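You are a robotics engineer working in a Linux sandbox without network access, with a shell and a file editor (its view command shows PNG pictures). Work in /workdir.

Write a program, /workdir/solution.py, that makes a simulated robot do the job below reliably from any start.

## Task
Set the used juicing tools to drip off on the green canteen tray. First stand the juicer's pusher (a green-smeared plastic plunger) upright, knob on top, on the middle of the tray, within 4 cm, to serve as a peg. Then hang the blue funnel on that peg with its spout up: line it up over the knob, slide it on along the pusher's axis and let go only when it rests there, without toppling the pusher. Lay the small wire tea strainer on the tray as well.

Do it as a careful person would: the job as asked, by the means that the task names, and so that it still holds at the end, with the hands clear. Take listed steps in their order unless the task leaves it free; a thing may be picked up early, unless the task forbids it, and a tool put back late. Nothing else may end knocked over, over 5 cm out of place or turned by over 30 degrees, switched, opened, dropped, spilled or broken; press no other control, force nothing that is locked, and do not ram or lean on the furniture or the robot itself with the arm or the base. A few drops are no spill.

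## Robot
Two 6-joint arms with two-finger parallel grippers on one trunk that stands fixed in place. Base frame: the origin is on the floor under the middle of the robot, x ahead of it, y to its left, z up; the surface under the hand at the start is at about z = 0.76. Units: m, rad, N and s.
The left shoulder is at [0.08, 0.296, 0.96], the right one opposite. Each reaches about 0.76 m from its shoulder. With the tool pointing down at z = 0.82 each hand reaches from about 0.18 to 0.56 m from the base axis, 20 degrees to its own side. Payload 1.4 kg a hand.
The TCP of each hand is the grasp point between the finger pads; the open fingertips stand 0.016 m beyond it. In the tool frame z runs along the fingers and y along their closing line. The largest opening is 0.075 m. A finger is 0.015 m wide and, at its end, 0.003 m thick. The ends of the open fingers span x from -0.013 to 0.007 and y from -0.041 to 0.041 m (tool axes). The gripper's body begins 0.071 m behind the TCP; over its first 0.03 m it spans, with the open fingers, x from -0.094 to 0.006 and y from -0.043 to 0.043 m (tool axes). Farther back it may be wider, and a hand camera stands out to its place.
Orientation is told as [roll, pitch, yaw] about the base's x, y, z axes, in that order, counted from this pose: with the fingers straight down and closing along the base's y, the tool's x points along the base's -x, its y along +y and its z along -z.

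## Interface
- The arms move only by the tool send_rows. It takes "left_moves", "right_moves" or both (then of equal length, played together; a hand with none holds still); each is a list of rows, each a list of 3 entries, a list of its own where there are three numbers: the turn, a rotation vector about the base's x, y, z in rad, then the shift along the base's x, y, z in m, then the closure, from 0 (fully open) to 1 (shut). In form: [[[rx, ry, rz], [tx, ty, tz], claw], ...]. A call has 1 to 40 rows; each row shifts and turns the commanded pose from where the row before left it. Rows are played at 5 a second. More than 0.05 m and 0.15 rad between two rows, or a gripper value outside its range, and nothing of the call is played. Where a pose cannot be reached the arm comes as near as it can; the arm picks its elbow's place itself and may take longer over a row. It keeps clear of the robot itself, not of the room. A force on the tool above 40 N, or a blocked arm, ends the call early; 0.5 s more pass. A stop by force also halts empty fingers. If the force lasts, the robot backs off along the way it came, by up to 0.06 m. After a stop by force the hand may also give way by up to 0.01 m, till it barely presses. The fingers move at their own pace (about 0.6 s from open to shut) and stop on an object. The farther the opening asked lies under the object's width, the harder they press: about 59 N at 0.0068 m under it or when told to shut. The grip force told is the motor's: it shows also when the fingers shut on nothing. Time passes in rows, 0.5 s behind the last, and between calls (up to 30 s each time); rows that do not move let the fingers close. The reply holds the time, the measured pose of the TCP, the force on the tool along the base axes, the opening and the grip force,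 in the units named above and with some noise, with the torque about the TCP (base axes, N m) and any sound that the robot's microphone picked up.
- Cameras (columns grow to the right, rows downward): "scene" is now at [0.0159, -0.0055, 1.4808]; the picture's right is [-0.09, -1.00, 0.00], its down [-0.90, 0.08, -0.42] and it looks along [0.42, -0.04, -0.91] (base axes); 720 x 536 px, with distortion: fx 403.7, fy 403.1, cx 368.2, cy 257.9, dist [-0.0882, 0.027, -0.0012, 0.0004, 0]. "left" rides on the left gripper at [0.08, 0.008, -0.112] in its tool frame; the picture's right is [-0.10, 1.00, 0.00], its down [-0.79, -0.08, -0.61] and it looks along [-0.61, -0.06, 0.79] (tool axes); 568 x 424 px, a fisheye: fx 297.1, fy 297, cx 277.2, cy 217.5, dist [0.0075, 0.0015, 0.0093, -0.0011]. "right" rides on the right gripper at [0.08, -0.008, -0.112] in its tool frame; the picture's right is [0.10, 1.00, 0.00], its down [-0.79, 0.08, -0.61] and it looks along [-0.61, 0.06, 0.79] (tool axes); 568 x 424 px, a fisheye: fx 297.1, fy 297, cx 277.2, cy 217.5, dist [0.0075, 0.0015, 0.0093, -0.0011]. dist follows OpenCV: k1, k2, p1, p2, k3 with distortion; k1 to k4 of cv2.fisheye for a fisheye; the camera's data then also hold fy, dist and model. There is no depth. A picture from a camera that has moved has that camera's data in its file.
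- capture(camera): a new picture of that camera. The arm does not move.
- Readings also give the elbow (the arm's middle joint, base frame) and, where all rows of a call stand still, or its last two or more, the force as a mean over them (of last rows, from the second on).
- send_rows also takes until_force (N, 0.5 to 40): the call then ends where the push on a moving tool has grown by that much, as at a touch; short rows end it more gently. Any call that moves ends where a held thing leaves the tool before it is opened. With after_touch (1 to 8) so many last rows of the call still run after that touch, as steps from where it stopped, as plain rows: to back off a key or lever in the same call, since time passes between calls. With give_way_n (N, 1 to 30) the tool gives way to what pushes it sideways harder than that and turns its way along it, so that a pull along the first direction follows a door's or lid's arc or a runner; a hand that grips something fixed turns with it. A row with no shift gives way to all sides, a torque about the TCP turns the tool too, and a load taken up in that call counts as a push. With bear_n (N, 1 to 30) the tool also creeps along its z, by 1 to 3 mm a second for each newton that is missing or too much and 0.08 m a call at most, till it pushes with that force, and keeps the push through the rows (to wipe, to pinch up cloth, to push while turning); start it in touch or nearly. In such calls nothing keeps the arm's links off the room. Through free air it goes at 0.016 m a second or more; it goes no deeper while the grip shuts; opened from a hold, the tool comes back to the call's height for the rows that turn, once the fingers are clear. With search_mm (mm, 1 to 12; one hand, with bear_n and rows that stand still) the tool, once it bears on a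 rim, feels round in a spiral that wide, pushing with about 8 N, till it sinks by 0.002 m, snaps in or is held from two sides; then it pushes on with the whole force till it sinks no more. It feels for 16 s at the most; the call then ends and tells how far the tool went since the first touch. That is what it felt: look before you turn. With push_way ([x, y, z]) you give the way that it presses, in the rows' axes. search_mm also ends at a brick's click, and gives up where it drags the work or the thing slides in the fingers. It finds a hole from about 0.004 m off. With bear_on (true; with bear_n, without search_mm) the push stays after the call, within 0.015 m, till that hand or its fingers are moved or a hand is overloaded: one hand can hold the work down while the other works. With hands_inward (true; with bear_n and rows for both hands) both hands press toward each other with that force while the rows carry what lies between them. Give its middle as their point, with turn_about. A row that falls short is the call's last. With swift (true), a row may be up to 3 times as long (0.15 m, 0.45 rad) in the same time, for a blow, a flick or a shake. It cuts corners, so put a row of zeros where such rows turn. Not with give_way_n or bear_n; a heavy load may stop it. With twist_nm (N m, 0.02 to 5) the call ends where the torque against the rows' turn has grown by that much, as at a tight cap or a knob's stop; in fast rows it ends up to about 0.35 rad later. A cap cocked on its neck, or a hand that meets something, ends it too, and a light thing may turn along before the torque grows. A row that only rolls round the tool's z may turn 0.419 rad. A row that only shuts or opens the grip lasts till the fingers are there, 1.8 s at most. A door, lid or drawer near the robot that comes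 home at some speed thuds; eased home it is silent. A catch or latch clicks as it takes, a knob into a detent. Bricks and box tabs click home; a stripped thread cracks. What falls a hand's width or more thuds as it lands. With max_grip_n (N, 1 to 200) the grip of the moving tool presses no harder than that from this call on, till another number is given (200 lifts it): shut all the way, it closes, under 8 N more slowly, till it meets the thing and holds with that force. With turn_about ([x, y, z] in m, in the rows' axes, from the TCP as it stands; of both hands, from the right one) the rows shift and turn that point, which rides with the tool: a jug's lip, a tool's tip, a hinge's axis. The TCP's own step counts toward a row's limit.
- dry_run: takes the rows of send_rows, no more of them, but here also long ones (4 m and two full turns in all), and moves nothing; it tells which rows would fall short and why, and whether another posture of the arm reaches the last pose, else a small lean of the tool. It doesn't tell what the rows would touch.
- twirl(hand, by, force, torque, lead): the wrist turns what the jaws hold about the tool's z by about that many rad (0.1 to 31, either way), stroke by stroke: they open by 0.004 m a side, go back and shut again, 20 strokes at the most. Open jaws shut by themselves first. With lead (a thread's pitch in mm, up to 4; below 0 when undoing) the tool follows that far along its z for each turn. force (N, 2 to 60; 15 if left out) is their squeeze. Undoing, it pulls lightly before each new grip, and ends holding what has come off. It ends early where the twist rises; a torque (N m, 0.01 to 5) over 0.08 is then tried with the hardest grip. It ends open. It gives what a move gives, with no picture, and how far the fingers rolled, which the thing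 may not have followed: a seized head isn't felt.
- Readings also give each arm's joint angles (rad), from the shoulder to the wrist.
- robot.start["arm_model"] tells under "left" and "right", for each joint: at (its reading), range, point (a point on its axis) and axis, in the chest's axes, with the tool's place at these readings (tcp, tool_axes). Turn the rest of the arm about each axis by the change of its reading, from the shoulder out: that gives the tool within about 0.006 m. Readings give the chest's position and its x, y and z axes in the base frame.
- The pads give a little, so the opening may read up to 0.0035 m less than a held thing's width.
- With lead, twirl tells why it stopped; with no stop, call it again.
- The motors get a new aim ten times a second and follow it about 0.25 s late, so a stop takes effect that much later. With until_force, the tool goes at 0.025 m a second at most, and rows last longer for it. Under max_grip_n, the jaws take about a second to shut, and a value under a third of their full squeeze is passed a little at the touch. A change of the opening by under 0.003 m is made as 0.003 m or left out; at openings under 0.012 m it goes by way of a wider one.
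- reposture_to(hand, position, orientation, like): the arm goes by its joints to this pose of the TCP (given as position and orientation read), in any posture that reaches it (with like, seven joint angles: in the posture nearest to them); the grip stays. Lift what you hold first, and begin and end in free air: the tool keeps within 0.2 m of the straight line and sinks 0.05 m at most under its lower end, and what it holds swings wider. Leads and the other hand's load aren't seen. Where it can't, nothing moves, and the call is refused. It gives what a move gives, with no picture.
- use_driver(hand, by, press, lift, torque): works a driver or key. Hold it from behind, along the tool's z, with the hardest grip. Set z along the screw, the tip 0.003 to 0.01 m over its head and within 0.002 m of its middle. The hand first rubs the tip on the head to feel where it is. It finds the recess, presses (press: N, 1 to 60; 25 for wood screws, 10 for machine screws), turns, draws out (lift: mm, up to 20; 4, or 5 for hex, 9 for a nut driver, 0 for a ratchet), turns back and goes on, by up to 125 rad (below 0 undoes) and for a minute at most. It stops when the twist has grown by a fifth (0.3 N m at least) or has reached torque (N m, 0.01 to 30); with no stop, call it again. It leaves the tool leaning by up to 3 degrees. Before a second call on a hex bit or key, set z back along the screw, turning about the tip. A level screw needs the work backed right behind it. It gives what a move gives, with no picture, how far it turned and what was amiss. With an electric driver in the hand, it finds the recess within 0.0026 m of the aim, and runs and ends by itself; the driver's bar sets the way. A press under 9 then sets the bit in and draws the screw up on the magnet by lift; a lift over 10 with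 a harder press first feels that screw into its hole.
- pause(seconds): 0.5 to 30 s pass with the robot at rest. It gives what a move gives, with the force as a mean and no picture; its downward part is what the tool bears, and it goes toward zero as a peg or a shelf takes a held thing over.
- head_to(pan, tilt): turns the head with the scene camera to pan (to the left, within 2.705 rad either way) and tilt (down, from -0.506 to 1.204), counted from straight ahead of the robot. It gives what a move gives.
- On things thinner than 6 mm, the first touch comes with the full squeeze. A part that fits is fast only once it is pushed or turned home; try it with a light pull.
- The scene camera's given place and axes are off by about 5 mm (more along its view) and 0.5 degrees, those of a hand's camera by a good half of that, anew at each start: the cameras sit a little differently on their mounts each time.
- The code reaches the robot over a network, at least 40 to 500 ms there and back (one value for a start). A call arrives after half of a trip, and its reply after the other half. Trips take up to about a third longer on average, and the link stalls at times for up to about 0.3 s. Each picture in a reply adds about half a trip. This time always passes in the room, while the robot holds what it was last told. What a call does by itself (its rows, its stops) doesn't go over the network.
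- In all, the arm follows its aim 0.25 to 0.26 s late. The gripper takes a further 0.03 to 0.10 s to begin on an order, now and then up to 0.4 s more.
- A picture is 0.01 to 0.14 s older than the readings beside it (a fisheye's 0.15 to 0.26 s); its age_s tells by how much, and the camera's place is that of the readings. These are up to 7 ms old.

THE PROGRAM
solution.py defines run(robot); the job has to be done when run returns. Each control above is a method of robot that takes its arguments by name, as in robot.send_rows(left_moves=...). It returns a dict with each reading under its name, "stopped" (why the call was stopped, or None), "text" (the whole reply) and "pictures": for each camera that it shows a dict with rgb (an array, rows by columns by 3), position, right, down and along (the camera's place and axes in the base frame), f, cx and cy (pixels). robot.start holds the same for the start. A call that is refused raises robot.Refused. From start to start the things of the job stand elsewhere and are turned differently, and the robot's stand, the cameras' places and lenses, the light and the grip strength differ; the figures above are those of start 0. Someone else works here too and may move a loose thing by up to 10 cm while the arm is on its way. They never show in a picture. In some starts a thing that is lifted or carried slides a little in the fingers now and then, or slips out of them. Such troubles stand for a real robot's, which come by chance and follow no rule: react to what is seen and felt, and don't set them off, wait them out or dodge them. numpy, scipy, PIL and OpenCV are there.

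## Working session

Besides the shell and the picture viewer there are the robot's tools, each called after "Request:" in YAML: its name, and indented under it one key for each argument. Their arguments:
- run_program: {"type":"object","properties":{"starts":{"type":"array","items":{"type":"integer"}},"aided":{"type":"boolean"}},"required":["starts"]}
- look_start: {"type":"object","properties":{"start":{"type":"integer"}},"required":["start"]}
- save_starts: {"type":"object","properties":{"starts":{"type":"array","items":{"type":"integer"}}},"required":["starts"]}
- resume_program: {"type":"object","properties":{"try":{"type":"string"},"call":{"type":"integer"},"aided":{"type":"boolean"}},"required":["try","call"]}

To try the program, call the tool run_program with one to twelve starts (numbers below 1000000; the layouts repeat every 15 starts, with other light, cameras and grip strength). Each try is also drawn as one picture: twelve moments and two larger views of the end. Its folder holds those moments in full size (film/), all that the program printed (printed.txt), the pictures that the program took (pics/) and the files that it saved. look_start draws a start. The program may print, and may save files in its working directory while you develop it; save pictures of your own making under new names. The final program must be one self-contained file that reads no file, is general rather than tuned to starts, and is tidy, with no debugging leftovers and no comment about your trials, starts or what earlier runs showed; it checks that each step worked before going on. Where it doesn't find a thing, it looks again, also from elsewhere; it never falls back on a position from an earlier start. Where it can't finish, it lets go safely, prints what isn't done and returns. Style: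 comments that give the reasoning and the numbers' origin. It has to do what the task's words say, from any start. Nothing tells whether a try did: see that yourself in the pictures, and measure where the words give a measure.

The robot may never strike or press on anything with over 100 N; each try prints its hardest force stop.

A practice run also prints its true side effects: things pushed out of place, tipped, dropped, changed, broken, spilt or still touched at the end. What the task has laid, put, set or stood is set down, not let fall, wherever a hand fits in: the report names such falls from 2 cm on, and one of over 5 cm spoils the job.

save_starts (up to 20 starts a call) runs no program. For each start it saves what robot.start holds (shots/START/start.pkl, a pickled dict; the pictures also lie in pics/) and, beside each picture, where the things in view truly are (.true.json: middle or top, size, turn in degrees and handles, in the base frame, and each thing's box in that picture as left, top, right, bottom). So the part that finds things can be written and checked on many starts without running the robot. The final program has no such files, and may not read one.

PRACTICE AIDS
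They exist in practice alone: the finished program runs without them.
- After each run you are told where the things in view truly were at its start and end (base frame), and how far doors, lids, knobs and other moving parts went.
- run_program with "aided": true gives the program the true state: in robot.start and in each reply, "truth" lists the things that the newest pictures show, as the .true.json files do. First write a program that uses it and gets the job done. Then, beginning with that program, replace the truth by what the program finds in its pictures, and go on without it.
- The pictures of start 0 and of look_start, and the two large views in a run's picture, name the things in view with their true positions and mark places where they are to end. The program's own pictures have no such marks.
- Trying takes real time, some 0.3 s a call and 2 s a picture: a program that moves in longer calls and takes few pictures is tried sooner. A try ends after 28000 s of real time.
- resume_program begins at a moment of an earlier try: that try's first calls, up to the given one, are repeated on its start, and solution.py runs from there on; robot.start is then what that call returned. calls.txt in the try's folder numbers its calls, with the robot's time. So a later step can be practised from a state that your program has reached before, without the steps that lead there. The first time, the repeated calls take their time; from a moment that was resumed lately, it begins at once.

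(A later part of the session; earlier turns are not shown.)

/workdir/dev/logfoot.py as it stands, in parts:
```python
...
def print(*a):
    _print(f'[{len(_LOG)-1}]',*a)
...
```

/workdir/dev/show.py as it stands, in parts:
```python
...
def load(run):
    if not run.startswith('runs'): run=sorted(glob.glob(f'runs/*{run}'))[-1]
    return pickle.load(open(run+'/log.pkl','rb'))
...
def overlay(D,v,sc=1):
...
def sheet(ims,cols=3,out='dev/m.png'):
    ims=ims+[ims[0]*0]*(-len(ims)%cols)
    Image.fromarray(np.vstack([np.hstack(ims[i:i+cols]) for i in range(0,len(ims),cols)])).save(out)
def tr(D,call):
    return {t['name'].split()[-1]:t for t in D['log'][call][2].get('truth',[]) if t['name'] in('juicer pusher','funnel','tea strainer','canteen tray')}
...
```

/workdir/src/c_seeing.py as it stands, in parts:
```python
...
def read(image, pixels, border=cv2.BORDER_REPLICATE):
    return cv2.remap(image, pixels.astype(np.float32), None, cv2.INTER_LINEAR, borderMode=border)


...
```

```bash
cd /workdir && cat dev/show.py dev/logfoot.py dev/slip.py dev/build.py dev/ed.py dev/hist.py
```

```text
"""show.py RUN [ev] [fits i j ...]: events, errors against the truth, overlays"""
import pickle,sys,glob
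exec(open('dev/t1.py').read().split("if __name__")[0])
from PIL import Image
np.set_printoptions(suppress=True,linewidth=200)
def load(run):
    if not run.startswith('runs'): run=sorted(glob.glob(f'runs/*{run}'))[-1]
    return pickle.load(open(run+'/log.pkl','rb'))
def pic(D,call,name=None):
    P=D['log'][call][2]['pictures']; k=name or list(P)[0]; return k,dict(P[k],rgb=cv2.imdecode(P[k]['rgb'],1))
def overlay(D,v,sc=1):
    k,p=pic(D,v['call']); im=cv2.resize(p['rgb'],None,fx=sc,fy=sc,interpolation=cv2.INTER_CUBIC)
    for n,px in v['out'].items():
        for q in (px+.5)*sc:
            if 0<=q[0]<im.shape[1] and 0<=q[1]<im.shape[0]: im[int(q[1]),int(q[0])]=(255,0,0)
    if k!='scene': im=im[::-1,::-1].copy()
    else: im=im[int(40*sc):int(464*sc),int(60*sc):int(628*sc)].copy()
    cv2.putText(im,f"{v['call']} {k} "+' '.join(f'{n[0]}{s}' for n,s in v['sup'].items()),(40,15),0,.5,(255,255,0))
    return im
def sheet(ims,cols=3,out='dev/m.png'):
    ims=ims+[ims[0]*0]*(-len(ims)%cols)
    Image.fromarray(np.vstack([np.hstack(ims[i:i+cols]) for i in range(0,len(ims),cols)])).save(out)
def tr(D,call):
    return {t['name'].split()[-1]:t for t in D['log'][call][2].get('truth',[]) if t['name'] in('juicer pusher','funnel','tea strainer','canteen tray')}
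if __name__=='__main__':
    D=load(sys.argv[1]); a=sys.argv[2:]
    if not a or a[0]=='ev':
        lo,hi=(int(a[1]),int(a[2])) if len(a)>2 else (0,9999)
        rows=[(c,1,t) for c,t in D['ev']]
        for i,f in enumerate(D['fits']):
            T=truthposes(D['log'][f['call']][2].get('truth',[]))
            rows.append((f['call'],0,f"FIT{i} {f['tag']} "+' '.join(f"{n[0]}{(1e3*(p[:3,3]-T[n][:3,3])).round(0).astype(int).tolist()}" for n,p in f['things'].items() if n in T)+' sup '+' | '.join(' '.join(f'{n[0]}{s}' for n,s in v['sup'].items() if s) for v in f['views'])))
        for c,_,t in sorted(rows,key=lambda r:r[:2]):
            if lo<=c<=hi:
                if t.startswith('lower'): t+=' '+' '.join(f"{n[0]}{x['centre']}{x['tilt']}" for n,x in tr(D,c).items() if n in('pusher','funnel') and x['centre'][1]<.05)
                print(c,t)
    else:
        sheet([overlay(D,v) for i in a[1:] for v in D['fits'][int(i)]['views']])
# ---- practice logging
import pickle as _pk, traceback as _tb
_LOG=[]; _EV=[]
def _pack(rep):
    r=dict(rep)
    if r.get('pictures'):
        r['pictures']={k:dict(v,rgb=cv2.imencode('.png',v['rgb'],[cv2.IMWRITE_PNG_COMPRESSION,1])[1]) for k,v in r['pictures'].items()}
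    return r
class _Spy:
    def __init__(s,robot):
        s._r=robot; s.start=robot.start; s.Refused=robot.Refused; _LOG.append(('start',{},_pack(robot.start)))
    def __getattr__(s,n):
        f=getattr(s._r,n)
        def g(**kw):
            rep=f(**kw); _LOG.append((n,kw,_pack(rep))); return rep
        return g
_print=print
def print(*a):
    _print(f'[{len(_LOG)-1}]',*a)
def dbg(*a):
    _EV.append((len(_LOG)-1,' '.join(str(x) for x in a)))
_FITS=[]
_vinit=View.__init__
def _vi(self,picture):
    _vinit(self,picture); self.call=len(_LOG)-1
View.__init__=_vi
def record(tag,views,things,hands=()):
    _FITS.append(dict(tag=tag,call=len(_LOG)-1,things={t.name:t.pose.copy() for t in things},
        hands={h.side:(h.pose,h.reading,h.aim) for h in hands},
        views=[dict(call=v.call,pose=v.pose.copy(),out={t.name:v.outline(t)[1].astype(np.float32) for t in things},
                    sup={t.name:round(v.support(t),2) for t in things}) for v in views]))
_run=run
def run(robot):
    try: _run(_Spy(robot))
    except Exception: _print(_tb.format_exc()[-1500:])
    finally:
        _pk.dump(dict(log=_LOG,ev=_EV,fits=_FITS),open('log.pkl','wb'))

def _support(self, thing):
    """The share of the contour in view that lies on an edge."""
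    points, edges, normals, weight = self.find_edges(thing, 3)
    miss = ((self.project(placed(thing.pose, points)) - edges) * normals).sum(1)
    return np.sum((np.abs(miss) < 1.1) & (weight > 0.25)) / max(len(points), 40)
View.support=_support
# ---- practice only: let each thing fall once, to exercise the recovery
_KINDS=('pusher','funnel','strainer')
_rng=np.random.default_rng()
_WHEN={k:(_rng.choice(['lift','carry','down'],p=[.3,.6,.1]),_rng.random()) for k in _KINDS}
_PHASE={'now':None,'n':0}
def _phase(cls,name,tag):
    f=getattr(cls,name)
    def g(s,*a,**k):
        _PHASE.update(now=tag,n=0); return f(s,*a,**k)
    setattr(cls,name,g)
_phase(Job,'pick','lift'); _phase(Job,'put','carry'); _phase(Job,'descend','down')
_send=Hand.send
def _slip(self,aims):
    w=self.load and _WHEN.get(self.load.name)
    if w and w[0]==_PHASE['now']:
        _PHASE['n']+=1
        if w[0]!='lift' or _PHASE['n']==1:
            del _WHEN[self.load.name]
            aims=list(aims); k=len(aims) if w[0]!='carry' else max(1,int(w[1]*len(aims)))
            kick=np.zeros(3)
            if self.load.name=='pusher':
                a=_rng.random()*2*np.pi; kick=np.array([np.cos(a),np.sin(a),0])*_rng.uniform(.08,.14)
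            if w[0]=='lift': aims=aims+[shifted(aims[-1],.01*UP)]; k+=1
            held,free=aims[:k],(aims[k:]+[aims[-1]]*2)[:2]
            held=held+[stepped(held[-1],np.r_[0,0,0,kick*i]) for i in (1,2)]*bool(kick.any())
            free=[stepped(p,np.r_[0,0,0,kick*2]) for p in free]
            path=self.arm.within_reach(np.array(held+free+[free[-1]]*6))
            claws=[1]*len(held)+[.2]*5+[1]*3
            rows=[[s[3:].tolist(),s[:3].tolist(),c] for s,c in zip(map(step_between,[self.aim,*path],path),claws)]
            r=self.robot.send_rows(**{self.side+'_moves':rows[-40:]}); self.note(r); self.aim=self.reading if r['stopped'] else path[-1]
            raise Setback(f'EMULATED SLIP {w[0]} {w[1]:.2f}')
    _send(self,aims)
Hand.send=_slip
import sys,glob
parts=sorted(glob.glob('src/[a-z]_*.py'))
s=''.join(open(p).read() for p in parts)
if len(sys.argv)>1:
    for f in sys.argv[1:]: s+='\n\n'+open(f).read()
open('solution.py','w').write(s); print(len(s.splitlines()),'lines')
def sub(path,old,new,count=1):
    import glob
    path=glob.glob(f'/workdir/src/{path}_*.py')[0]
    s=open(path).read(); assert s.count(old)>=1,(path,old); open(path,'w').write(s.replace(old,new,count))
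"""hist.py RUN lo hi: per call readings and truth"""
exec(open('dev/show.py').read().split("if __name__=='__main__':\n    D=load")[0])
D=load(sys.argv[1])
for i in range(int(sys.argv[2]),int(sys.argv[3])+1):
    n,kw,r=D['log'][i]
    if n=='capture': print(i,'cap',kw['camera']); continue
    side='left' if 'left_moves' in kw else 'right'; rows=kw.get(side+'_moves',[])
    T=tr(D,i); P=np.array(r[side+'_position']); k=min((k for k in T if k!='tray'),key=lambda k:norm(T[k]['centre']-P+[0,0,.04]),default=None)
    print(i,r['t'],side[0],len(rows),'d',(np.sum([x[1] for x in rows],0)*1e3).round(1),'r',(np.sum([x[0] for x in rows],0)/DEG).round(1),'pos',(P*1e3).round(1),'F',r[side+'_ft_force'],'w',r[side+'_grip_width'],k and f"{k[0]}{T[k]['centre']} {T[k]['tilt']}",r['stopped'] or '')
```

```bash
cd /workdir && cat runs/010_start53/printed.txt; python3 dev/show.py runs/010_start53 ev 80 175 | cut -c1-260
```

```text
[28] Could not stand the pusher on the middle of the tray yet: EMULATED SLIP lift 0.41
[114] Could not hang the funnel on the pusher yet: EMULATED SLIP down 0.17
[125] Could not hang the funnel on the pusher yet: the funnel is not where it was
[136] Could not hang the funnel on the pusher yet: the funnel is not where it was
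[211] Could not lay the strainer on the tray yet: EMULATED SLIP carry 0.17
[222] Could not lay the strainer on the tray yet: the strainer is not where it was
[282] Done: all three tools are on the tray.
82 route [[0.25, 0.35, 1.07]] 0.023 0.03
84 route [[0.24, -0.24, 1.07]] 0.022 0.03
89 FIT13 survey t[3, -8, 0] s[5, -7, 2] f[6, -8, 0] p[2, -8, 0] sup t0.92 s0.73 f0.81 p0.99 | t0.97 s0.75 f0.96 p0.99 | t1.0 s0.81 f0.74 p0.95
89 evidence funnel [0.311 0.191 0.76 ] 0 1.43
89 evidence pusher [ 0.398 -0.197  0.764] 0 1.23
89 evidence strainer [0.258 0.111 0.76 ] 0 1.41
89 plan right funnel 0.026 site [0.    0.    0.093] lean 45 z [ 0.35  0.61 -0.71] x [-0.35 -0.61 -0.71] 36
89 route [[0.291, 0.156, 0.94]] 0.03 0.03
92 FIT14 watch funnel s[5, -7, 2] f[7, -11, 0] p[2, -8, 0] sup s0.75 f0.9
92 match 0.73
95 FIT15 watch funnel s[5, -7, 2] f[9, -11, 0] p[2, -8, 0] sup s0.36 f0.89
95 match 0.72
98 FIT16 watch funnel s[5, -7, 2] f[9, -9, 0] p[2, -8, 0] sup s0.11 f0.88
98 match 0.69
101 FIT17 watch funnel s[5, -7, 2] f[9, -9, 0] p[2, -8, 0] sup s0.14 f0.82
101 match 0.66
102 width 0.0166
105 in hand 0.69 width 0.0166 slid [ 0.  0. -0.] [-1. -0.  0.]
105 place 0.057 [0.    0.    0.088 0.    0.    1.222]
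105 route [[0.314, 0.138, 0.963], [0.396, -0.197, 1.065], [0.396, -0.197, 1.035]] -0.003 0.03
109 FIT18 follow funnel t[3, -8, 0] s[7, -7, 2] f[3, -10, 2] p[3, -8, 0] sup t0.8 s0.35 f0.84 | t0.99 s0.18 f0.8 p1.0 | t0.99 s0.38 f0.95 p0.91
109 in hand 0.66 width 0.0166 slid [-0. -0.  0.] [-0. -0.  0.]
110 again EMULATED SLIP down 0.17
115 route [[0.24, -0.24, 1.07]] 0.03 0.03
120 FIT19 survey t[4, -8, 0] s[6, -8, 2] p[5, -7, 0] f[1, -9, 4] sup t0.93 s0.71 p0.55 f0.94 | t0.97 s0.81 p0.85 f0.97 | t0.99 s0.68 p0.75 f0.98
120 evidence funnel [ 0.624 -0.443  0.76 ] 5 0.29
120 evidence funnel [ 0.438 -0.213  0.778] 3 0.68
120 evidence funnel [ 0.45  -0.383  0.768] 9 0.59
120 evidence funnel [ 0.408 -0.205  0.829] 105 0.97
120 evidence funnel [ 0.589 -0.399  0.813] 115 0.43
120 evidence funnel [ 0.516 -0.419  0.825] 114 0.48
120 evidence funnel [ 0.397 -0.199  0.849] 4 1.66
120 evidence funnel [ 0.559 -0.459  0.863] 3 0.43
120 evidence pusher [ 0.398 -0.197  0.764] 0 0.81
120 evidence strainer [0.256 0.11  0.76 ] 0 1.3
120 plan left funnel 0.023 site [0.    0.    0.093] lean 70 z [-0.02 -0.94 -0.34] x [-0.05  0.34 -0.94] 36
120 route [[0.406, -0.146, 1.03]] 0.03 0.03
123 FIT20 watch funnel t[4, -8, 0] s[6, -8, 2] p[5, -7, 0] f[0, -15, 4] sup f0.38
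123 match 0.29
126 route [[0.22, 0.33, 1.02]] 0.03 0.03
131 FIT21 survey t[3, -10, 0] s[6, -11, 2] p[4, -9, 0] f[0, -12, 4] sup t0.92 s0.69 p0.5 f0.94 | t0.96 s0.86 p0.77 f0.93 | t1.0 s0.79 p0.8 f0.98
131 evidence funnel [ 0.433 -0.213  0.785] 3 0.75
131 evidence funnel [ 0.457 -0.371  0.769] 8 0.64
131 evidence funnel [ 0.395 -0.2    0.842] 112 0.92
131 evidence funnel [ 0.569 -0.218  0.829] 124 0.65
131 evidence funnel [ 0.523 -0.398  0.813] 112 0.53
131 evidence funnel [ 0.396 -0.202  0.85 ] 3 1.64
131 evidence funnel [ 0.533 -0.179  0.849] 6 0.21
131 evidence pusher [ 0.397 -0.2    0.764] 0 0.82
131 evidence strainer [0.256 0.105 0.76 ] 0 1.43
131 plan left funnel 0.024 site [0.    0.    0.093] lean 75 z [ 0.15 -0.95 -0.26] x [-0.1   0.25 -0.96] 36
131 route [[0.217, 0.274, 1.031], [0.396, -0.147, 1.029], [0.396, -0.147, 1.029]] 0.03 0.03
134 FIT22 watch funnel t[3, -10, 0] s[6, -11, 2] p[4, -9, 0] f[0, -12, 4] sup f0.02
134 match 0.01
137 route [[0.24, 0.22, 1.06]] 0.03 0.03
139 route [[0.27, -0.12, 1.07]] 0.03 0.03
144 FIT23 survey t[8, -7, 0] s[10, -7, 2] p[11, -8, 0] f[4, -9, 4] sup t0.91 s0.85 p0.02 f0.78 | t0.99 s0.86 p0.6 f0.78 | t0.98 s0.72 p0.35 f0.99
144 evidence funnel [ 0.436 -0.225  0.786] 2 1.03
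144 evidence funnel [ 0.58  -0.244  0.761] 3 0.15
144 evidence funnel [ 0.507 -0.479  0.759] 2 0.37
144 evidence funnel [ 0.408 -0.203  0.834] 117 1.17
144 evidence funnel [ 0.594 -0.221  0.81 ] 112 0.57
144 evidence funnel [ 0.493 -0.446  0.816] 113 0.56
144 evidence funnel [ 0.4   -0.199  0.852] 4 1.7
144 evidence funnel [ 0.521 -0.216  0.857] 1 0.3
144 evidence funnel [ 0.506 -0.365  0.851] 2 0.15
144 evidence pusher [ 0.4   -0.196  0.764] 0 0.6
144 evidence strainer [0.259 0.111 0.76 ] 0 1.55
144 plan right funnel 0.021 site [0.    0.    0.093] lean 35 z [ 0.52 -0.11 -0.85] x [-0.83  0.14 -0.53] 36
144 route [[0.375, -0.19, 1.03]] 0.03 0.03
147 FIT24 watch funnel t[8, -7, 0] s[10, -7, 2] p[11, -8, 0] f[2, -8, 5] sup t1.0 p0.38 f0.97
147 match 0.84
149 FIT25 watch funnel t[8, -7, 0] s[10, -7, 2] p[11, -8, 0] f[2, -9, 5] sup t0.99 p0.32 f0.99
149 match 0.83
151 FIT26 watch funnel t[8, -7, 0] s[10, -7, 2] p[11, -8, 0] f[3, -10, 5] sup t1.0 p0.22 f0.97
151 match 0.82
153 FIT27 watch funnel t[8, -7, 0] s[10, -7, 2] p[11, -8, 0] f[3, -10, 5] sup t1.0 p0.22 f0.97
153 match 0.8
154 width 0.0166
157 in hand 0.73 width 0.0166 slid [-0.  0.  1.] [-0. -1. -0.]
157 place 0.061 [0.    0.    0.088 0.    0.    0.175]
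157 route [[0.402, -0.199, 1.03], [0.405, -0.197, 1.033], [0.405, -0.197, 1.033]] 0.025 0.03
161 FIT28 follow funnel t[7, -7, 0] s[10, -7, 2] p[7, -8, 0] f[7, -10, 2] sup t1.0 f0.94 | t0.99 s0.84 p0.95 f0.77 | t1.0 s0.82 p0.88
161 in hand 0.77 width 0.0166 slid [0. 0. 0.] [-0. -0.  0.]
164 FIT29 follow funnel t[7, -7, 0] s[10, -7, 2] p[7, -8, 0] f[7, -10, 2] sup t1.0 f0.95 | t0.99 s0.88 p0.96 f0.77 | t0.99 s0.82 p0.88
164 in hand 0.78 width 0.0166 slid [-0. -0. -0.] [ 0. -0. -0.]
168 FIT30 follow funnel t[7, -7, 0] s[10, -7, 2] p[8, -8, 0] f[8, -8, 0] sup t0.99 f0.94 | t0.98 s0.87 p1.0 f0.97 | t0.99 s0.82 p0.83 f0.25
168 in hand 0.8 width 0.0166 slid [ 0. -0.  0.] [ 0.  0. -0.]
```

```bash
cd /workdir && python3 dev/show.py runs/010_start53 ev 168 300 | cut -c1-220 | grep -v "evidence"; python3 dev/hist.py runs/010_start53 166 186 | cut -c1-200; python3 dev/show.py runs/010_start53 fits 20 22 24
```

```text
168 FIT30 follow funnel t[7, -7, 0] s[10, -7, 2] p[8, -8, 0] f[8, -8, 0] sup t0.99 f0.94 | t0.98 s0.87 p1.0 f0.97 | t0.99 s0.82 p0.83 f0.25
168 in hand 0.8 width 0.0166 slid [ 0. -0.  0.] [ 0.  0. -0.]
178 lowered -0.6 after 8 p[0.397, -0.189, 0.838]2 f[0.409, -0.186, 0.915]1
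182 FIT31 follow funnel t[7, -7, 0] s[10, -7, 2] p[6, -8, 1] f[9, -7, 0] sup t1.0 f0.95 | t1.0 s0.83 p0.6 f0.95 | t0.98 s0.86 p0.7 f0.65
182 in hand 0.8 width 0.0166 slid [ 0. -0.  0.] [ 0.  0. -0.]
182 rests True [ 5.   1.2 -0.3  0.5 -1.3 -0. ]
185 route [[0.25, 0.35, 1.07]] 0.022 0.03
187 route [[0.24, -0.24, 1.07]] 0.017 0.03
192 FIT32 survey t[5, -12, 0] s[7, -12, 2] p[6, -12, 0] f[8, -12, 3] sup t0.97 s0.79 p0.3 f0.74 | t0.91 s0.83 p0.85 f0.77 | t0.98 s0.79 p0.68 f0.92
192 plan right strainer 0.03 site [0.066 0.    0.023] lean 30 z [-0.1   0.49 -0.87] x [ 0.17 -0.85 -0.5 ] 108
192 route [[0.25, 0.142, 0.858]] 0.03 0.03
195 FIT33 watch strainer s[9, -10, 2] p[6, -12, 0] f[8, -12, 3] sup s0.86
195 match 0.74
197 FIT34 watch strainer s[10, -9, 2] p[6, -12, 0] f[8, -12, 3] sup s0.77
197 match 0.67
199 FIT35 watch strainer s[9, -8, 2] p[6, -12, 0] f[8, -12, 3] sup s0.69
199 match 0.58
202 FIT36 watch strainer s[8, -7, 2] p[6, -12, 0] f[8, -12, 3] sup s0.58
202 match 0.5
204 width 0.0169
207 in hand 0.56 width 0.0169 slid [ 0. -1.  1.] [-1. -1.  0.]
207 place 0.03 [-0.075 -0.135  0.004  0.     0.    -0.262]
207 route [[0.247, 0.126, 0.854], [0.273, -0.304, 0.927], [0.383, -0.354, 0.857]] 0.027 0.03
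212 route [[0.24, -0.24, 1.07]] 0.03 0.03
217 FIT37 survey t[5, -13, 0] p[6, -13, 0] f[8, -13, 3] s[4, -14, 6] sup t0.98 p0.3 f0.75 s0.85 | t0.89 p0.88 f0.74 s0.85 | t0.93 p0.72 f0.92 s0.87
217 plan right strainer 0.032 site [0.066 0.    0.023] lean 10 z [-0.02  0.17 -0.99] x [-0.07 -0.98 -0.17] 108
217 route [[0.226, 0.086, 0.862]] 0.03 0.03
220 FIT38 watch strainer t[5, -13, 0] p[6, -13, 0] f[8, -13, 3] s[-57, -77, 1] sup t0.78 s0.42
220 match 0.23
223 route [[0.22, 0.33, 1.02]] 0.023 0.03
225 route [[0.25, -0.25, 1.06]] 0.029 0.03
230 FIT39 survey t[3, -19, 0] p[4, -18, 0] f[6, -18, 3] s[3, -17, 1] sup t0.96 p0.45 f0.76 s0.83 | t0.7 p0.94 f0.94 s0.82 | t0.99 p0.62 f0.92 s0.86
230 plan right strainer 0.032 site [0.066 0.    0.023] lean 20 z [-0.03  0.34 -0.94] x [-0.03 -0.94 -0.34] 108
230 route [[0.269, 0.11, 0.857]] 0.03 0.03
233 FIT40 watch strainer p[4, -18, 0] f[6, -18, 3] s[8, -9, 5] sup s0.77
233 match 0.56
235 FIT41 watch strainer p[4, -18, 0] f[6, -18, 3] s[11, -7, 2] sup s0.68
235 match 0.52
237 FIT42 watch strainer p[4, -18, 0] f[6, -18, 3] s[11, -6, 2] sup s0.59
237 match 0.6
240 FIT43 watch strainer p[4, -18, 0] f[6, -18, 3] s[12, -6, 2] sup s0.61
240 match 0.58
241 width 0.0173
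244 in hand 0.65 width 0.0173 slid [-3. -0.  0.] [ 0.  1. -1.]
244 place 0.032 [-0.015  0.135  0.004  0.     0.     0.262]
244 route [[0.275, 0.14, 0.856], [0.444, -0.057, 0.856], [0.444, -0.057, 0.856]] 0.019 0.03
248 FIT44 follow strainer t[4, -18, 0] p[4, -18, 0] f[6, -18, 3] s[5, -18, -2] sup t0.83 p0.02 f0.44 s0.6 | t0.97 p0.42 f1.0 s0.62 | t0.89 p0.9 f0.36 s0.45
248 in hand 0.64 width 0.0173 slid [-0.  0.  1.] [-0. -2.  1.]
252 FIT45 follow strainer t[3, -18, 0] p[4, -18, 0] f[6, -18, 3] s[6, -19, -1] sup t0.92 p0.2 f0.47 s0.66 | t0.99 p0.42 f1.0 s0.52 | t0.92 p0.82 f0.44 s0.34
252 in hand 0.65 width 0.0169 slid [-0.  0.  0.] [-0. -0.  0.]
257 FIT46 follow strainer t[4, -18, 0] p[4, -18, 0] f[6, -18, 3] s[8, -20, 0] sup t0.94 p0.35 f0.41 s0.62 | t0.96 p0.42 f0.95 s0.48 | t0.92 p0.88 f0.52 s0.66
257 in hand 0.64 width 0.0169 slid [ 0. -1. -0.] [-0.  1. -0.]
268 lowered -2.5 after 9 p[0.394, -0.189, 0.837]0 f[0.403, -0.187, 0.915]3
272 FIT47 follow strainer t[4, -18, 0] p[4, -18, 0] f[6, -18, 3] s[7, -21, -1] sup t1.0 p0.32 s0.62 | t0.97 p0.4 f0.7 s0.45 | t0.89 p0.05 f0.34 s0.78
272 in hand 0.63 width 0.0169 slid [-1.  0.  1.] [-0. -0.  0.]
272 rests True [ 1.4  0.9 -2.2  0.9  0.1  0.1]
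275 route [[0.25, 0.35, 1.07]] 0.03 0.03
277 route [[0.425, -0.059, 0.85], [0.24, -0.24, 1.07], [0.24, -0.24, 1.07]] 0.017 0.03
282 FIT48 survey t[6, -18, 0] p[10, -24, 0] f[9, -17, 3] s[9, -16, 2] sup t0.97 p0.35 f0.72 s0.81 | t0.93 p0.82 f0.87 s0.73 | t0.98 p0.35 f0.93 s0.85
166 cap right
167 cap scene
168 cap left
169 275.1 r 5 d [  0.9  -0.2 -22.5] r [0.2 0.2 0. ] pos [ 396.2 -191.6  961.1] F [0.0, 1.6, 1.3] w 0.0166 f[0.404, -0.186, 0.937] 1 
170 276.3 r 3 d [ 0.1 -0.4 -3.8] r [-0.1  0.9 -0. ] pos [ 396.4 -193.   957.6] F [-1.1, 0.8, 0.7] w 0.0166 f[0.404, -0.187, 0.933] 0 
171 277.7 r 4 d [  0.    0.  -12.2] r [0. 0. 0.] pos [ 396.5 -192.9  947.4] F [0.2, 0.6, 1.3] w 0.0166 f[0.404, -0.187, 0.923] 0 
172 278.9 r 3 d [ 0.  0. -2.] r [0. 0. 0.] pos [ 396.3 -193.1  944.4] F [-0.2, 0.2, 2.1] w 0.0166 f[0.404, -0.187, 0.92] 0 
173 280.0 r 3 d [ 0.  0. -2.] r [0. 0. 0.] pos [ 396.5 -192.8  943.8] F [-0.5, 0.3, 1.0] w 0.0166 f[0.404, -0.187, 0.919] 0 
174 281.2 r 3 d [ 0.  0. -2.] r [0. 0. 0.] pos [ 396.5 -192.9  940.4] F [0.1, 0.2, 0.5] w 0.0166 f[0.404, -0.187, 0.916] 0 
175 282.4 r 3 d [ 0.  0. -2.] r [0. 0. 0.] pos [ 396.4 -193.1  939. ] F [-1.5, 1.7, 1.8] w 0.0166 f[0.404, -0.187, 0.915] 0 
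176 283.6 r 3 d [ 0.  0. -2.] r [0. 0. 0.] pos [ 397.4 -192.7  938.5] F [-1.0, 0.7, 2.5] w 0.0166 f[0.405, -0.187, 0.914] 0 
177 284.8 r 3 d [ 0.  0. -2.] r [0. 0. 0.] pos [ 398.8 -192.   938.7] F [0.3, 0.5, 2.9] w 0.0166 f[0.407, -0.186, 0.915] 1 
178 286.0 r 3 d [ 0.  0. -2.] r [0. 0. 0.] pos [ 400.2 -191.3  938.7] F [1.0, 0.4, 2.8] w 0.0166 f[0.409, -0.186, 0.915] 1 
179 287.2 r 3 d [0. 0. 3.] r [0. 0. 0.] pos [ 400.3 -191.5  938.8] F [-0.1, 0.8, 2.3] w 0.0166 f[0.409, -0.186, 0.915] 1 
180 cap right
181 cap scene
182 cap left
183 290.2 r 3 d [0. 0. 0.] r [0. 0. 0.] pos [ 399.2 -192.   936.9] F [-1.2, 0.8, 1.6] w 0.0436 f[0.403, -0.187, 0.915] 3 
184 292.4 r 8 d [-23.7   0.2  50. ] r [0. 0. 0.] pos [ 372.7 -194.   977.2] F [0.4, -0.7, -1.6] w 0.0436 f[0.403, -0.187, 0.915] 3 
185 293.7 r 0 d 0.0 r 0.0 pos [ 372.7 -193.9  977.3] F [1.5, -1.6, -1.7] w 0.0436 f[0.403, -0.187, 0.915] 3 
186 296.2 l 9 d [ 11.5 121.9  17.3] r [ -5.   -3.9 -35.1] pos [ 240.2  355.8 1074.6] F [-1.4, -1.3, -2.9] w 0.0749 s[0.24, 0.161, 0.784] 3 
```

View /workdir/dev/m.png

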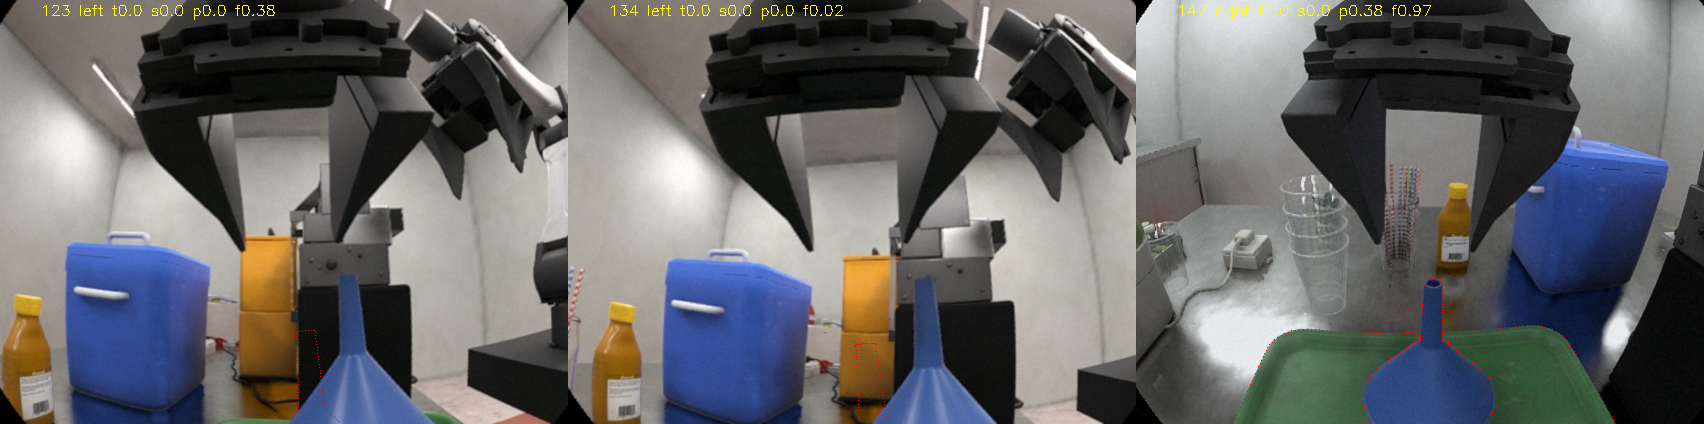

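```bash
cd /workdir && ls runs/010_start53 runs/010_start53/film | head -40; sed -n 100,126p runs/010_start53/calls.txt | cut -c1-200; python3 dev/hist.py runs/010_start53 109 125 | cut -c1-200
```

```text
runs/010_start53:
calls.txt
film
film.png
log.pkl
pics
printed.txt
solution.py

runs/010_start53/film:
00_0s.png
01_53s.png
02_77s.png
03_110s.png
04_147s.png
05_179s.png
06_228s.png
07_267s.png
08_318s.png
09_421s.png
10_431s.png
11_464s.png
100 164.8 s send_rows
101 164.9 s capture
102 166.5 s send_rows
103 168.5 s send_rows
104 169.9 s send_rows
105 170.0 s capture
106 179.2 s send_rows
107 179.3 s capture
108 179.5 s capture
109 179.8 s capture
110 183.7 s send_rows
111 184.9 s send_rows
112 186.1 s send_rows
113 187.5 s send_rows
114 189.7 s send_rows
115 190.8 s head_to
116 193.2 s send_rows
117 194.6 s send_rows
118 194.6 s capture
119 194.9 s capture
120 195.1 s capture
121 203.4 s send_rows
122 204.8 s send_rows
123 204.9 s capture
124 206.2 s send_rows
125 208.6 s send_rows
126 209.8 s head_to
109 cap left
110 183.7 r 9 d [ 4.3  5.4 -5.5] r [ 1.3 -0.4  0.5] pos [ 395.6 -188.7 1033.4] F [0.4, 0.0, -0.2] w 0.0 f[0.405, -0.188, 0.913] 3 
111 184.9 r 3 d [ 0.   0.  -5.6] r [0. 0. 0.] pos [ 395.8 -188.9 1028.1] F [2.2, 0.0, 0.0] w 0.0 f[0.405, -0.188, 0.913] 3 
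112 186.1 r 3 d [0. 0. 0.] r [0. 0. 0.] pos [ 395.8 -188.9 1028.1] F [0.6, 0.3, 0.6] w 0.0 f[0.405, -0.188, 0.913] 3 
113 187.5 r 3 d [0. 0. 0.] r [0. 0. 0.] pos [ 395.5 -188.7 1027.4] F [-0.2, -0.7, -0.1] w 0.0443 f[0.405, -0.188, 0.913] 3 
114 189.7 r 8 d [-14.2 -24.6  50. ] r [0. 0. 0.] pos [ 382.2 -213.6 1073.1] F [-0.5, 0.9, -1.8] w 0.0443 f[0.405, -0.188, 0.913] 3 
115 190.8 r 0 d 0.0 r 0.0 pos [ 382.2 -213.7 1073.2] F [0.5, 1.2, -3.2] w 0.0443 f[0.405, -0.188, 0.913] 3 
116 193.2 r 9 d [-142.7  -20.3  -13.9] r [-11.6  13.3 -35.3] pos [ 241.7 -234.1 1065.3] F [1.5, -1.5, 2.6] w 0.0443 f[0.405, -0.188, 0.913] 3 
117 194.6 r 3 d [0. 0. 0.] r [0. 0. 0.] pos [ 240.5 -234.2 1065.1] F [0.1, -1.2, -0.5] w 0.0749 f[0.405, -0.188, 0.913] 3 
118 cap scene
119 cap left
120 cap right
121 203.4 l 24 d [ 176.5 -503.4  -51.7] r [-45.3 -25.7 -58.7] pos [ 421.7 -131.9 1021.4] F [-4.2, 3.0, -0.1] w 0.0749 f[0.405, -0.188, 0.913] 3 
122 204.8 l 3 d [0. 0. 0.] r [0. 0. 0.] pos [ 421.5 -132.2 1021.5] F [-3.4, 2.8, -0.6] w 0.0439 f[0.405, -0.188, 0.913] 3 
123 cap left
124 206.2 l 3 d [0. 0. 0.] r [0. 0. 0.] pos [ 421.5 -132.3 1021.5] F [-4.2, 2.0, -0.5] w 0.0439 f[0.405, -0.188, 0.913] 3 
125 208.6 l 9 d [ 2.4 37.8 49.9] r [0. 0. 0.] pos [ 424.8  -97.9 1058. ] F [-0.9, 0.0, -3.0] w 0.0439 f[0.405, -0.188, 0.913] 3 
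```

```bash
cd /workdir && for s in 49 50 51 52 54; do echo == $s; cat runs/010_start$s/printed.txt | cut -c1-150; done; python3 dev/show.py runs/010_start50 ev 205 222 | cut -c1-200 | grep -v evidence;  python3 dev/show.py runs/010_start52 ev 172 194 | cut -c1-200 | grep -v evidence
```

```text
== 49
[28] Could not stand the pusher on the middle of the tray yet: the left arm was stopped: stopped in row 7 (left hand): the held thing left the tool; t
[54] Could not stand the pusher on the middle of the tray yet: EMULATED SLIP carry 0.55
[134] Could not hang the funnel on the pusher yet: EMULATED SLIP carry 0.19
[225] Could not lay the strainer on the tray yet: EMULATED SLIP carry 0.26
[247] Could not lay the strainer on the tray yet: the left arm was stopped: stopped in row 10 (left hand): the held thing left the tool; the commanded
[274] Could not lay the strainer on the tray yet: something holds the left hand back
[338] Done: all three tools are on the tray.
== 50
[37] Could not stand the pusher on the middle of the tray yet: EMULATED SLIP down 0.61
[118] Could not hang the funnel on the pusher yet: EMULATED SLIP carry 0.56
[206] Could not lay the strainer on the tray yet: EMULATED SLIP carry 0.11
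[217] Could not lay the strainer on the tray yet: the strainer is not where it was
[276] Done: all three tools are on the tray.
== 51
[22] Could not stand the pusher on the middle of the tray yet: EMULATED SLIP lift 0.53
[172] Could not stand the pusher on the middle of the tray yet: the pusher does not come to rest in its place
[197] Could not stand the pusher on the middle of the tray yet: the left arm was stopped: stopped in row 7 (left hand): the held thing left the tool; 
[222] Could not stand the pusher on the middle of the tray yet: EMULATED SLIP carry 0.67
[407] Could not lay the strainer on the tray yet: EMULATED SLIP carry 0.52
[468] Done: all three tools are on the tray.
== 52
[13] Could not stand the pusher on the middle of the tray yet: the pusher is not where it was
[37] Could not stand the pusher on the middle of the tray yet: EMULATED SLIP carry 0.29
[117] Could not hang the funnel on the pusher yet: EMULATED SLIP carry 0.67
[185] Could not lay the strainer on the tray yet: the strainer is not where it was
[219] Could not lay the strainer on the tray yet: EMULATED SLIP carry 0.27
[263] Could not lay the strainer on the tray yet: something holds the right hand back
[338] Done: all three tools are on the tray.
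== 54
[33] Could not stand the pusher on the middle of the tray yet: EMULATED SLIP carry 0.79
[111] Could not hang the funnel on the pusher yet: EMULATED SLIP carry 0.69
[236] Could not lay the strainer on the tray yet: EMULATED SLIP lift 0.96
[294] Done: all three tools are on the tray.
207 route [[0.25, 0.35, 1.07]] 0.03 0.03
212 FIT33 survey p[-2, -5, 0] f[1, -7, 5] s[-4, -6, 4] sup t0.99 p0.45 f0.76 s0.9 | t0.97 p0.88 f0.72 s0.83 | t0.89 p0.86 f0.57 s0.75
212 plan left strainer 0.03 site [0.066 0.    0.023] lean 0 z [-0.05  0.01 -1.  ] x [ 0.   -1.   -0.01] 108
212 route [[0.249, 0.357, 1.079], [0.248, 0.293, 0.979], [0.298, 0.243, 0.859]] 0.027 0.03
215 FIT34 watch strainer p[-2, -5, 0] f[1, -7, 5] s[-98, -36, 3] sup t0.38 s0.04
215 match 0.04
218 route [[0.22, 0.33, 1.02]] 0.028 0.03
172 FIT28 follow funnel t[-5, 2, 0] s[-5, 0, 0] p[-3, 3, 0] f[-1, -1, 2] sup t0.97 f0.54 | t0.88 s0.82 p0.3 f0.94 | t0.99 s0.8 p0.48 f1.0
172 in hand 0.53 width 0.0161 slid [ 0. -1.  0.] [ 1.  0. -1.]
172 rests True [ 2.1 -3.7 -1.1 -1.4 -1.4  0.1]
175 route [[0.25, 0.35, 1.07]] 0.017 0.03
180 FIT29 survey t[-6, 3, 0] s[-5, 2, 0] p[-4, 1, 0] f[-3, 0, 4] sup t0.94 s0.84 p0.18 f0.92 | t0.95 s0.65 p0.84 f0.94 | t0.94 s0.78 p0.57 f0.72
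180 plan right strainer 0.029 site [0.066 0.    0.023] lean 30 z [-0.01  0.5  -0.87] x [ 0.01 -0.87 -0.5 ] 108
180 route [[0.245, 0.155, 0.858]] 0.03 0.03
183 FIT30 watch strainer s[-85, 6, 2] p[-4, 1, 0] f[-3, 0, 4] sup s0.02
183 match 0.02
186 route [[0.25, 0.35, 1.07]] 0.03 0.03
188 route [[0.24, -0.24, 1.07]] 0.03 0.03
193 FIT31 survey t[-6, 3, 0] p[-5, 1, 0] f[-3, 0, 4] s[-5, 3, 2] sup t0.94 p0.22 f0.92 s0.83 | t0.94 p0.73 f0.91 s0.69 | t0.96 p0.6 f0.7 s0.66
193 plan right strainer 0.006 site [0.066 0.    0.023] lean 30 z [-0.08  0.49 -0.87] x [ 0.14 -0.85 -0.5 ] 108
193 route [[0.319, 0.153, 0.858]] 0.03 0.03
```

```bash
cd /workdir && cat > dev/m2.py <<'EOF'
exec(open('dev/show.py').read().split("if __name__=='__main__':\n    D=load")[0])
ims=[]
for a in sys.argv[1:]:
    run,f=a.split(':'); D=load(run)
    F=D['fits'][int(f)]
    ims+=[overlay(D,v) for v in F['views']]
    print(a,F['call'],{k:(v['centre'],v.get('tilt')) for k,v in tr(D,F['call']).items()})
sheet(ims)
EOF
python3 dev/m2.py runs/010_start53:38 runs/010_start50:34 runs/010_start52:30; python3 - <<'EOF'
import sys
sys.argv=['x']
exec(open('/workdir/dev/show.py').read().split("if __name__=='__main__':\n    D=load")[0])
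for run,calls in (('runs/010_start53',(217,220,230)),('runs/010_start50',(212,215,225)),('runs/010_start52',(180,183,193))):
    D=load(run)
    for c in calls:
        for k in range(c,c+3):
            t=tr(D,k).get('strainer')
            if t: print(run,k,t['centre'],t.get('turn'),t.get('tilt')); break
EOF
```

```text
runs/010_start53:38 220 {'pusher': ([0.394, -0.189, 0.837], 0), 'funnel': ([0.403, -0.187, 0.915], 3), 'strainer': ([0.261, 0.126, 0.784], 3), 'tray': ([0.39, -0.19, 0.771], 0)}
runs/010_start50:34 215 {'pusher': ([0.444, -0.097, 0.837], 0), 'funnel': ([0.436, -0.09, 0.913], 3), 'strainer': ([0.385, 0.259, 0.784], 3)}
runs/010_start52:30 183 {'pusher': ([0.39, -0.19, 0.837], 0), 'funnel': ([0.387, -0.18, 0.914], 3), 'strainer': ([0.322, 0.157, 0.784], 3)}
runs/010_start53 217 [0.217, 0.089, 0.784] None 3
runs/010_start53 220 [0.261, 0.126, 0.784] None 3
runs/010_start53 230 [0.261, 0.126, 0.784] None 3
runs/010_start50 212 [0.298, 0.23, 0.784] None 3
runs/010_start50 215 [0.385, 0.259, 0.784] None 3
runs/010_start50 225 [0.385, 0.259, 0.784] None 3
runs/010_start52 180 [0.25, 0.16, 0.784] None 0
runs/010_start52 183 [0.322, 0.157, 0.784] None 3
runs/010_start52 193 [0.322, 0.157, 0.784] None 3
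```

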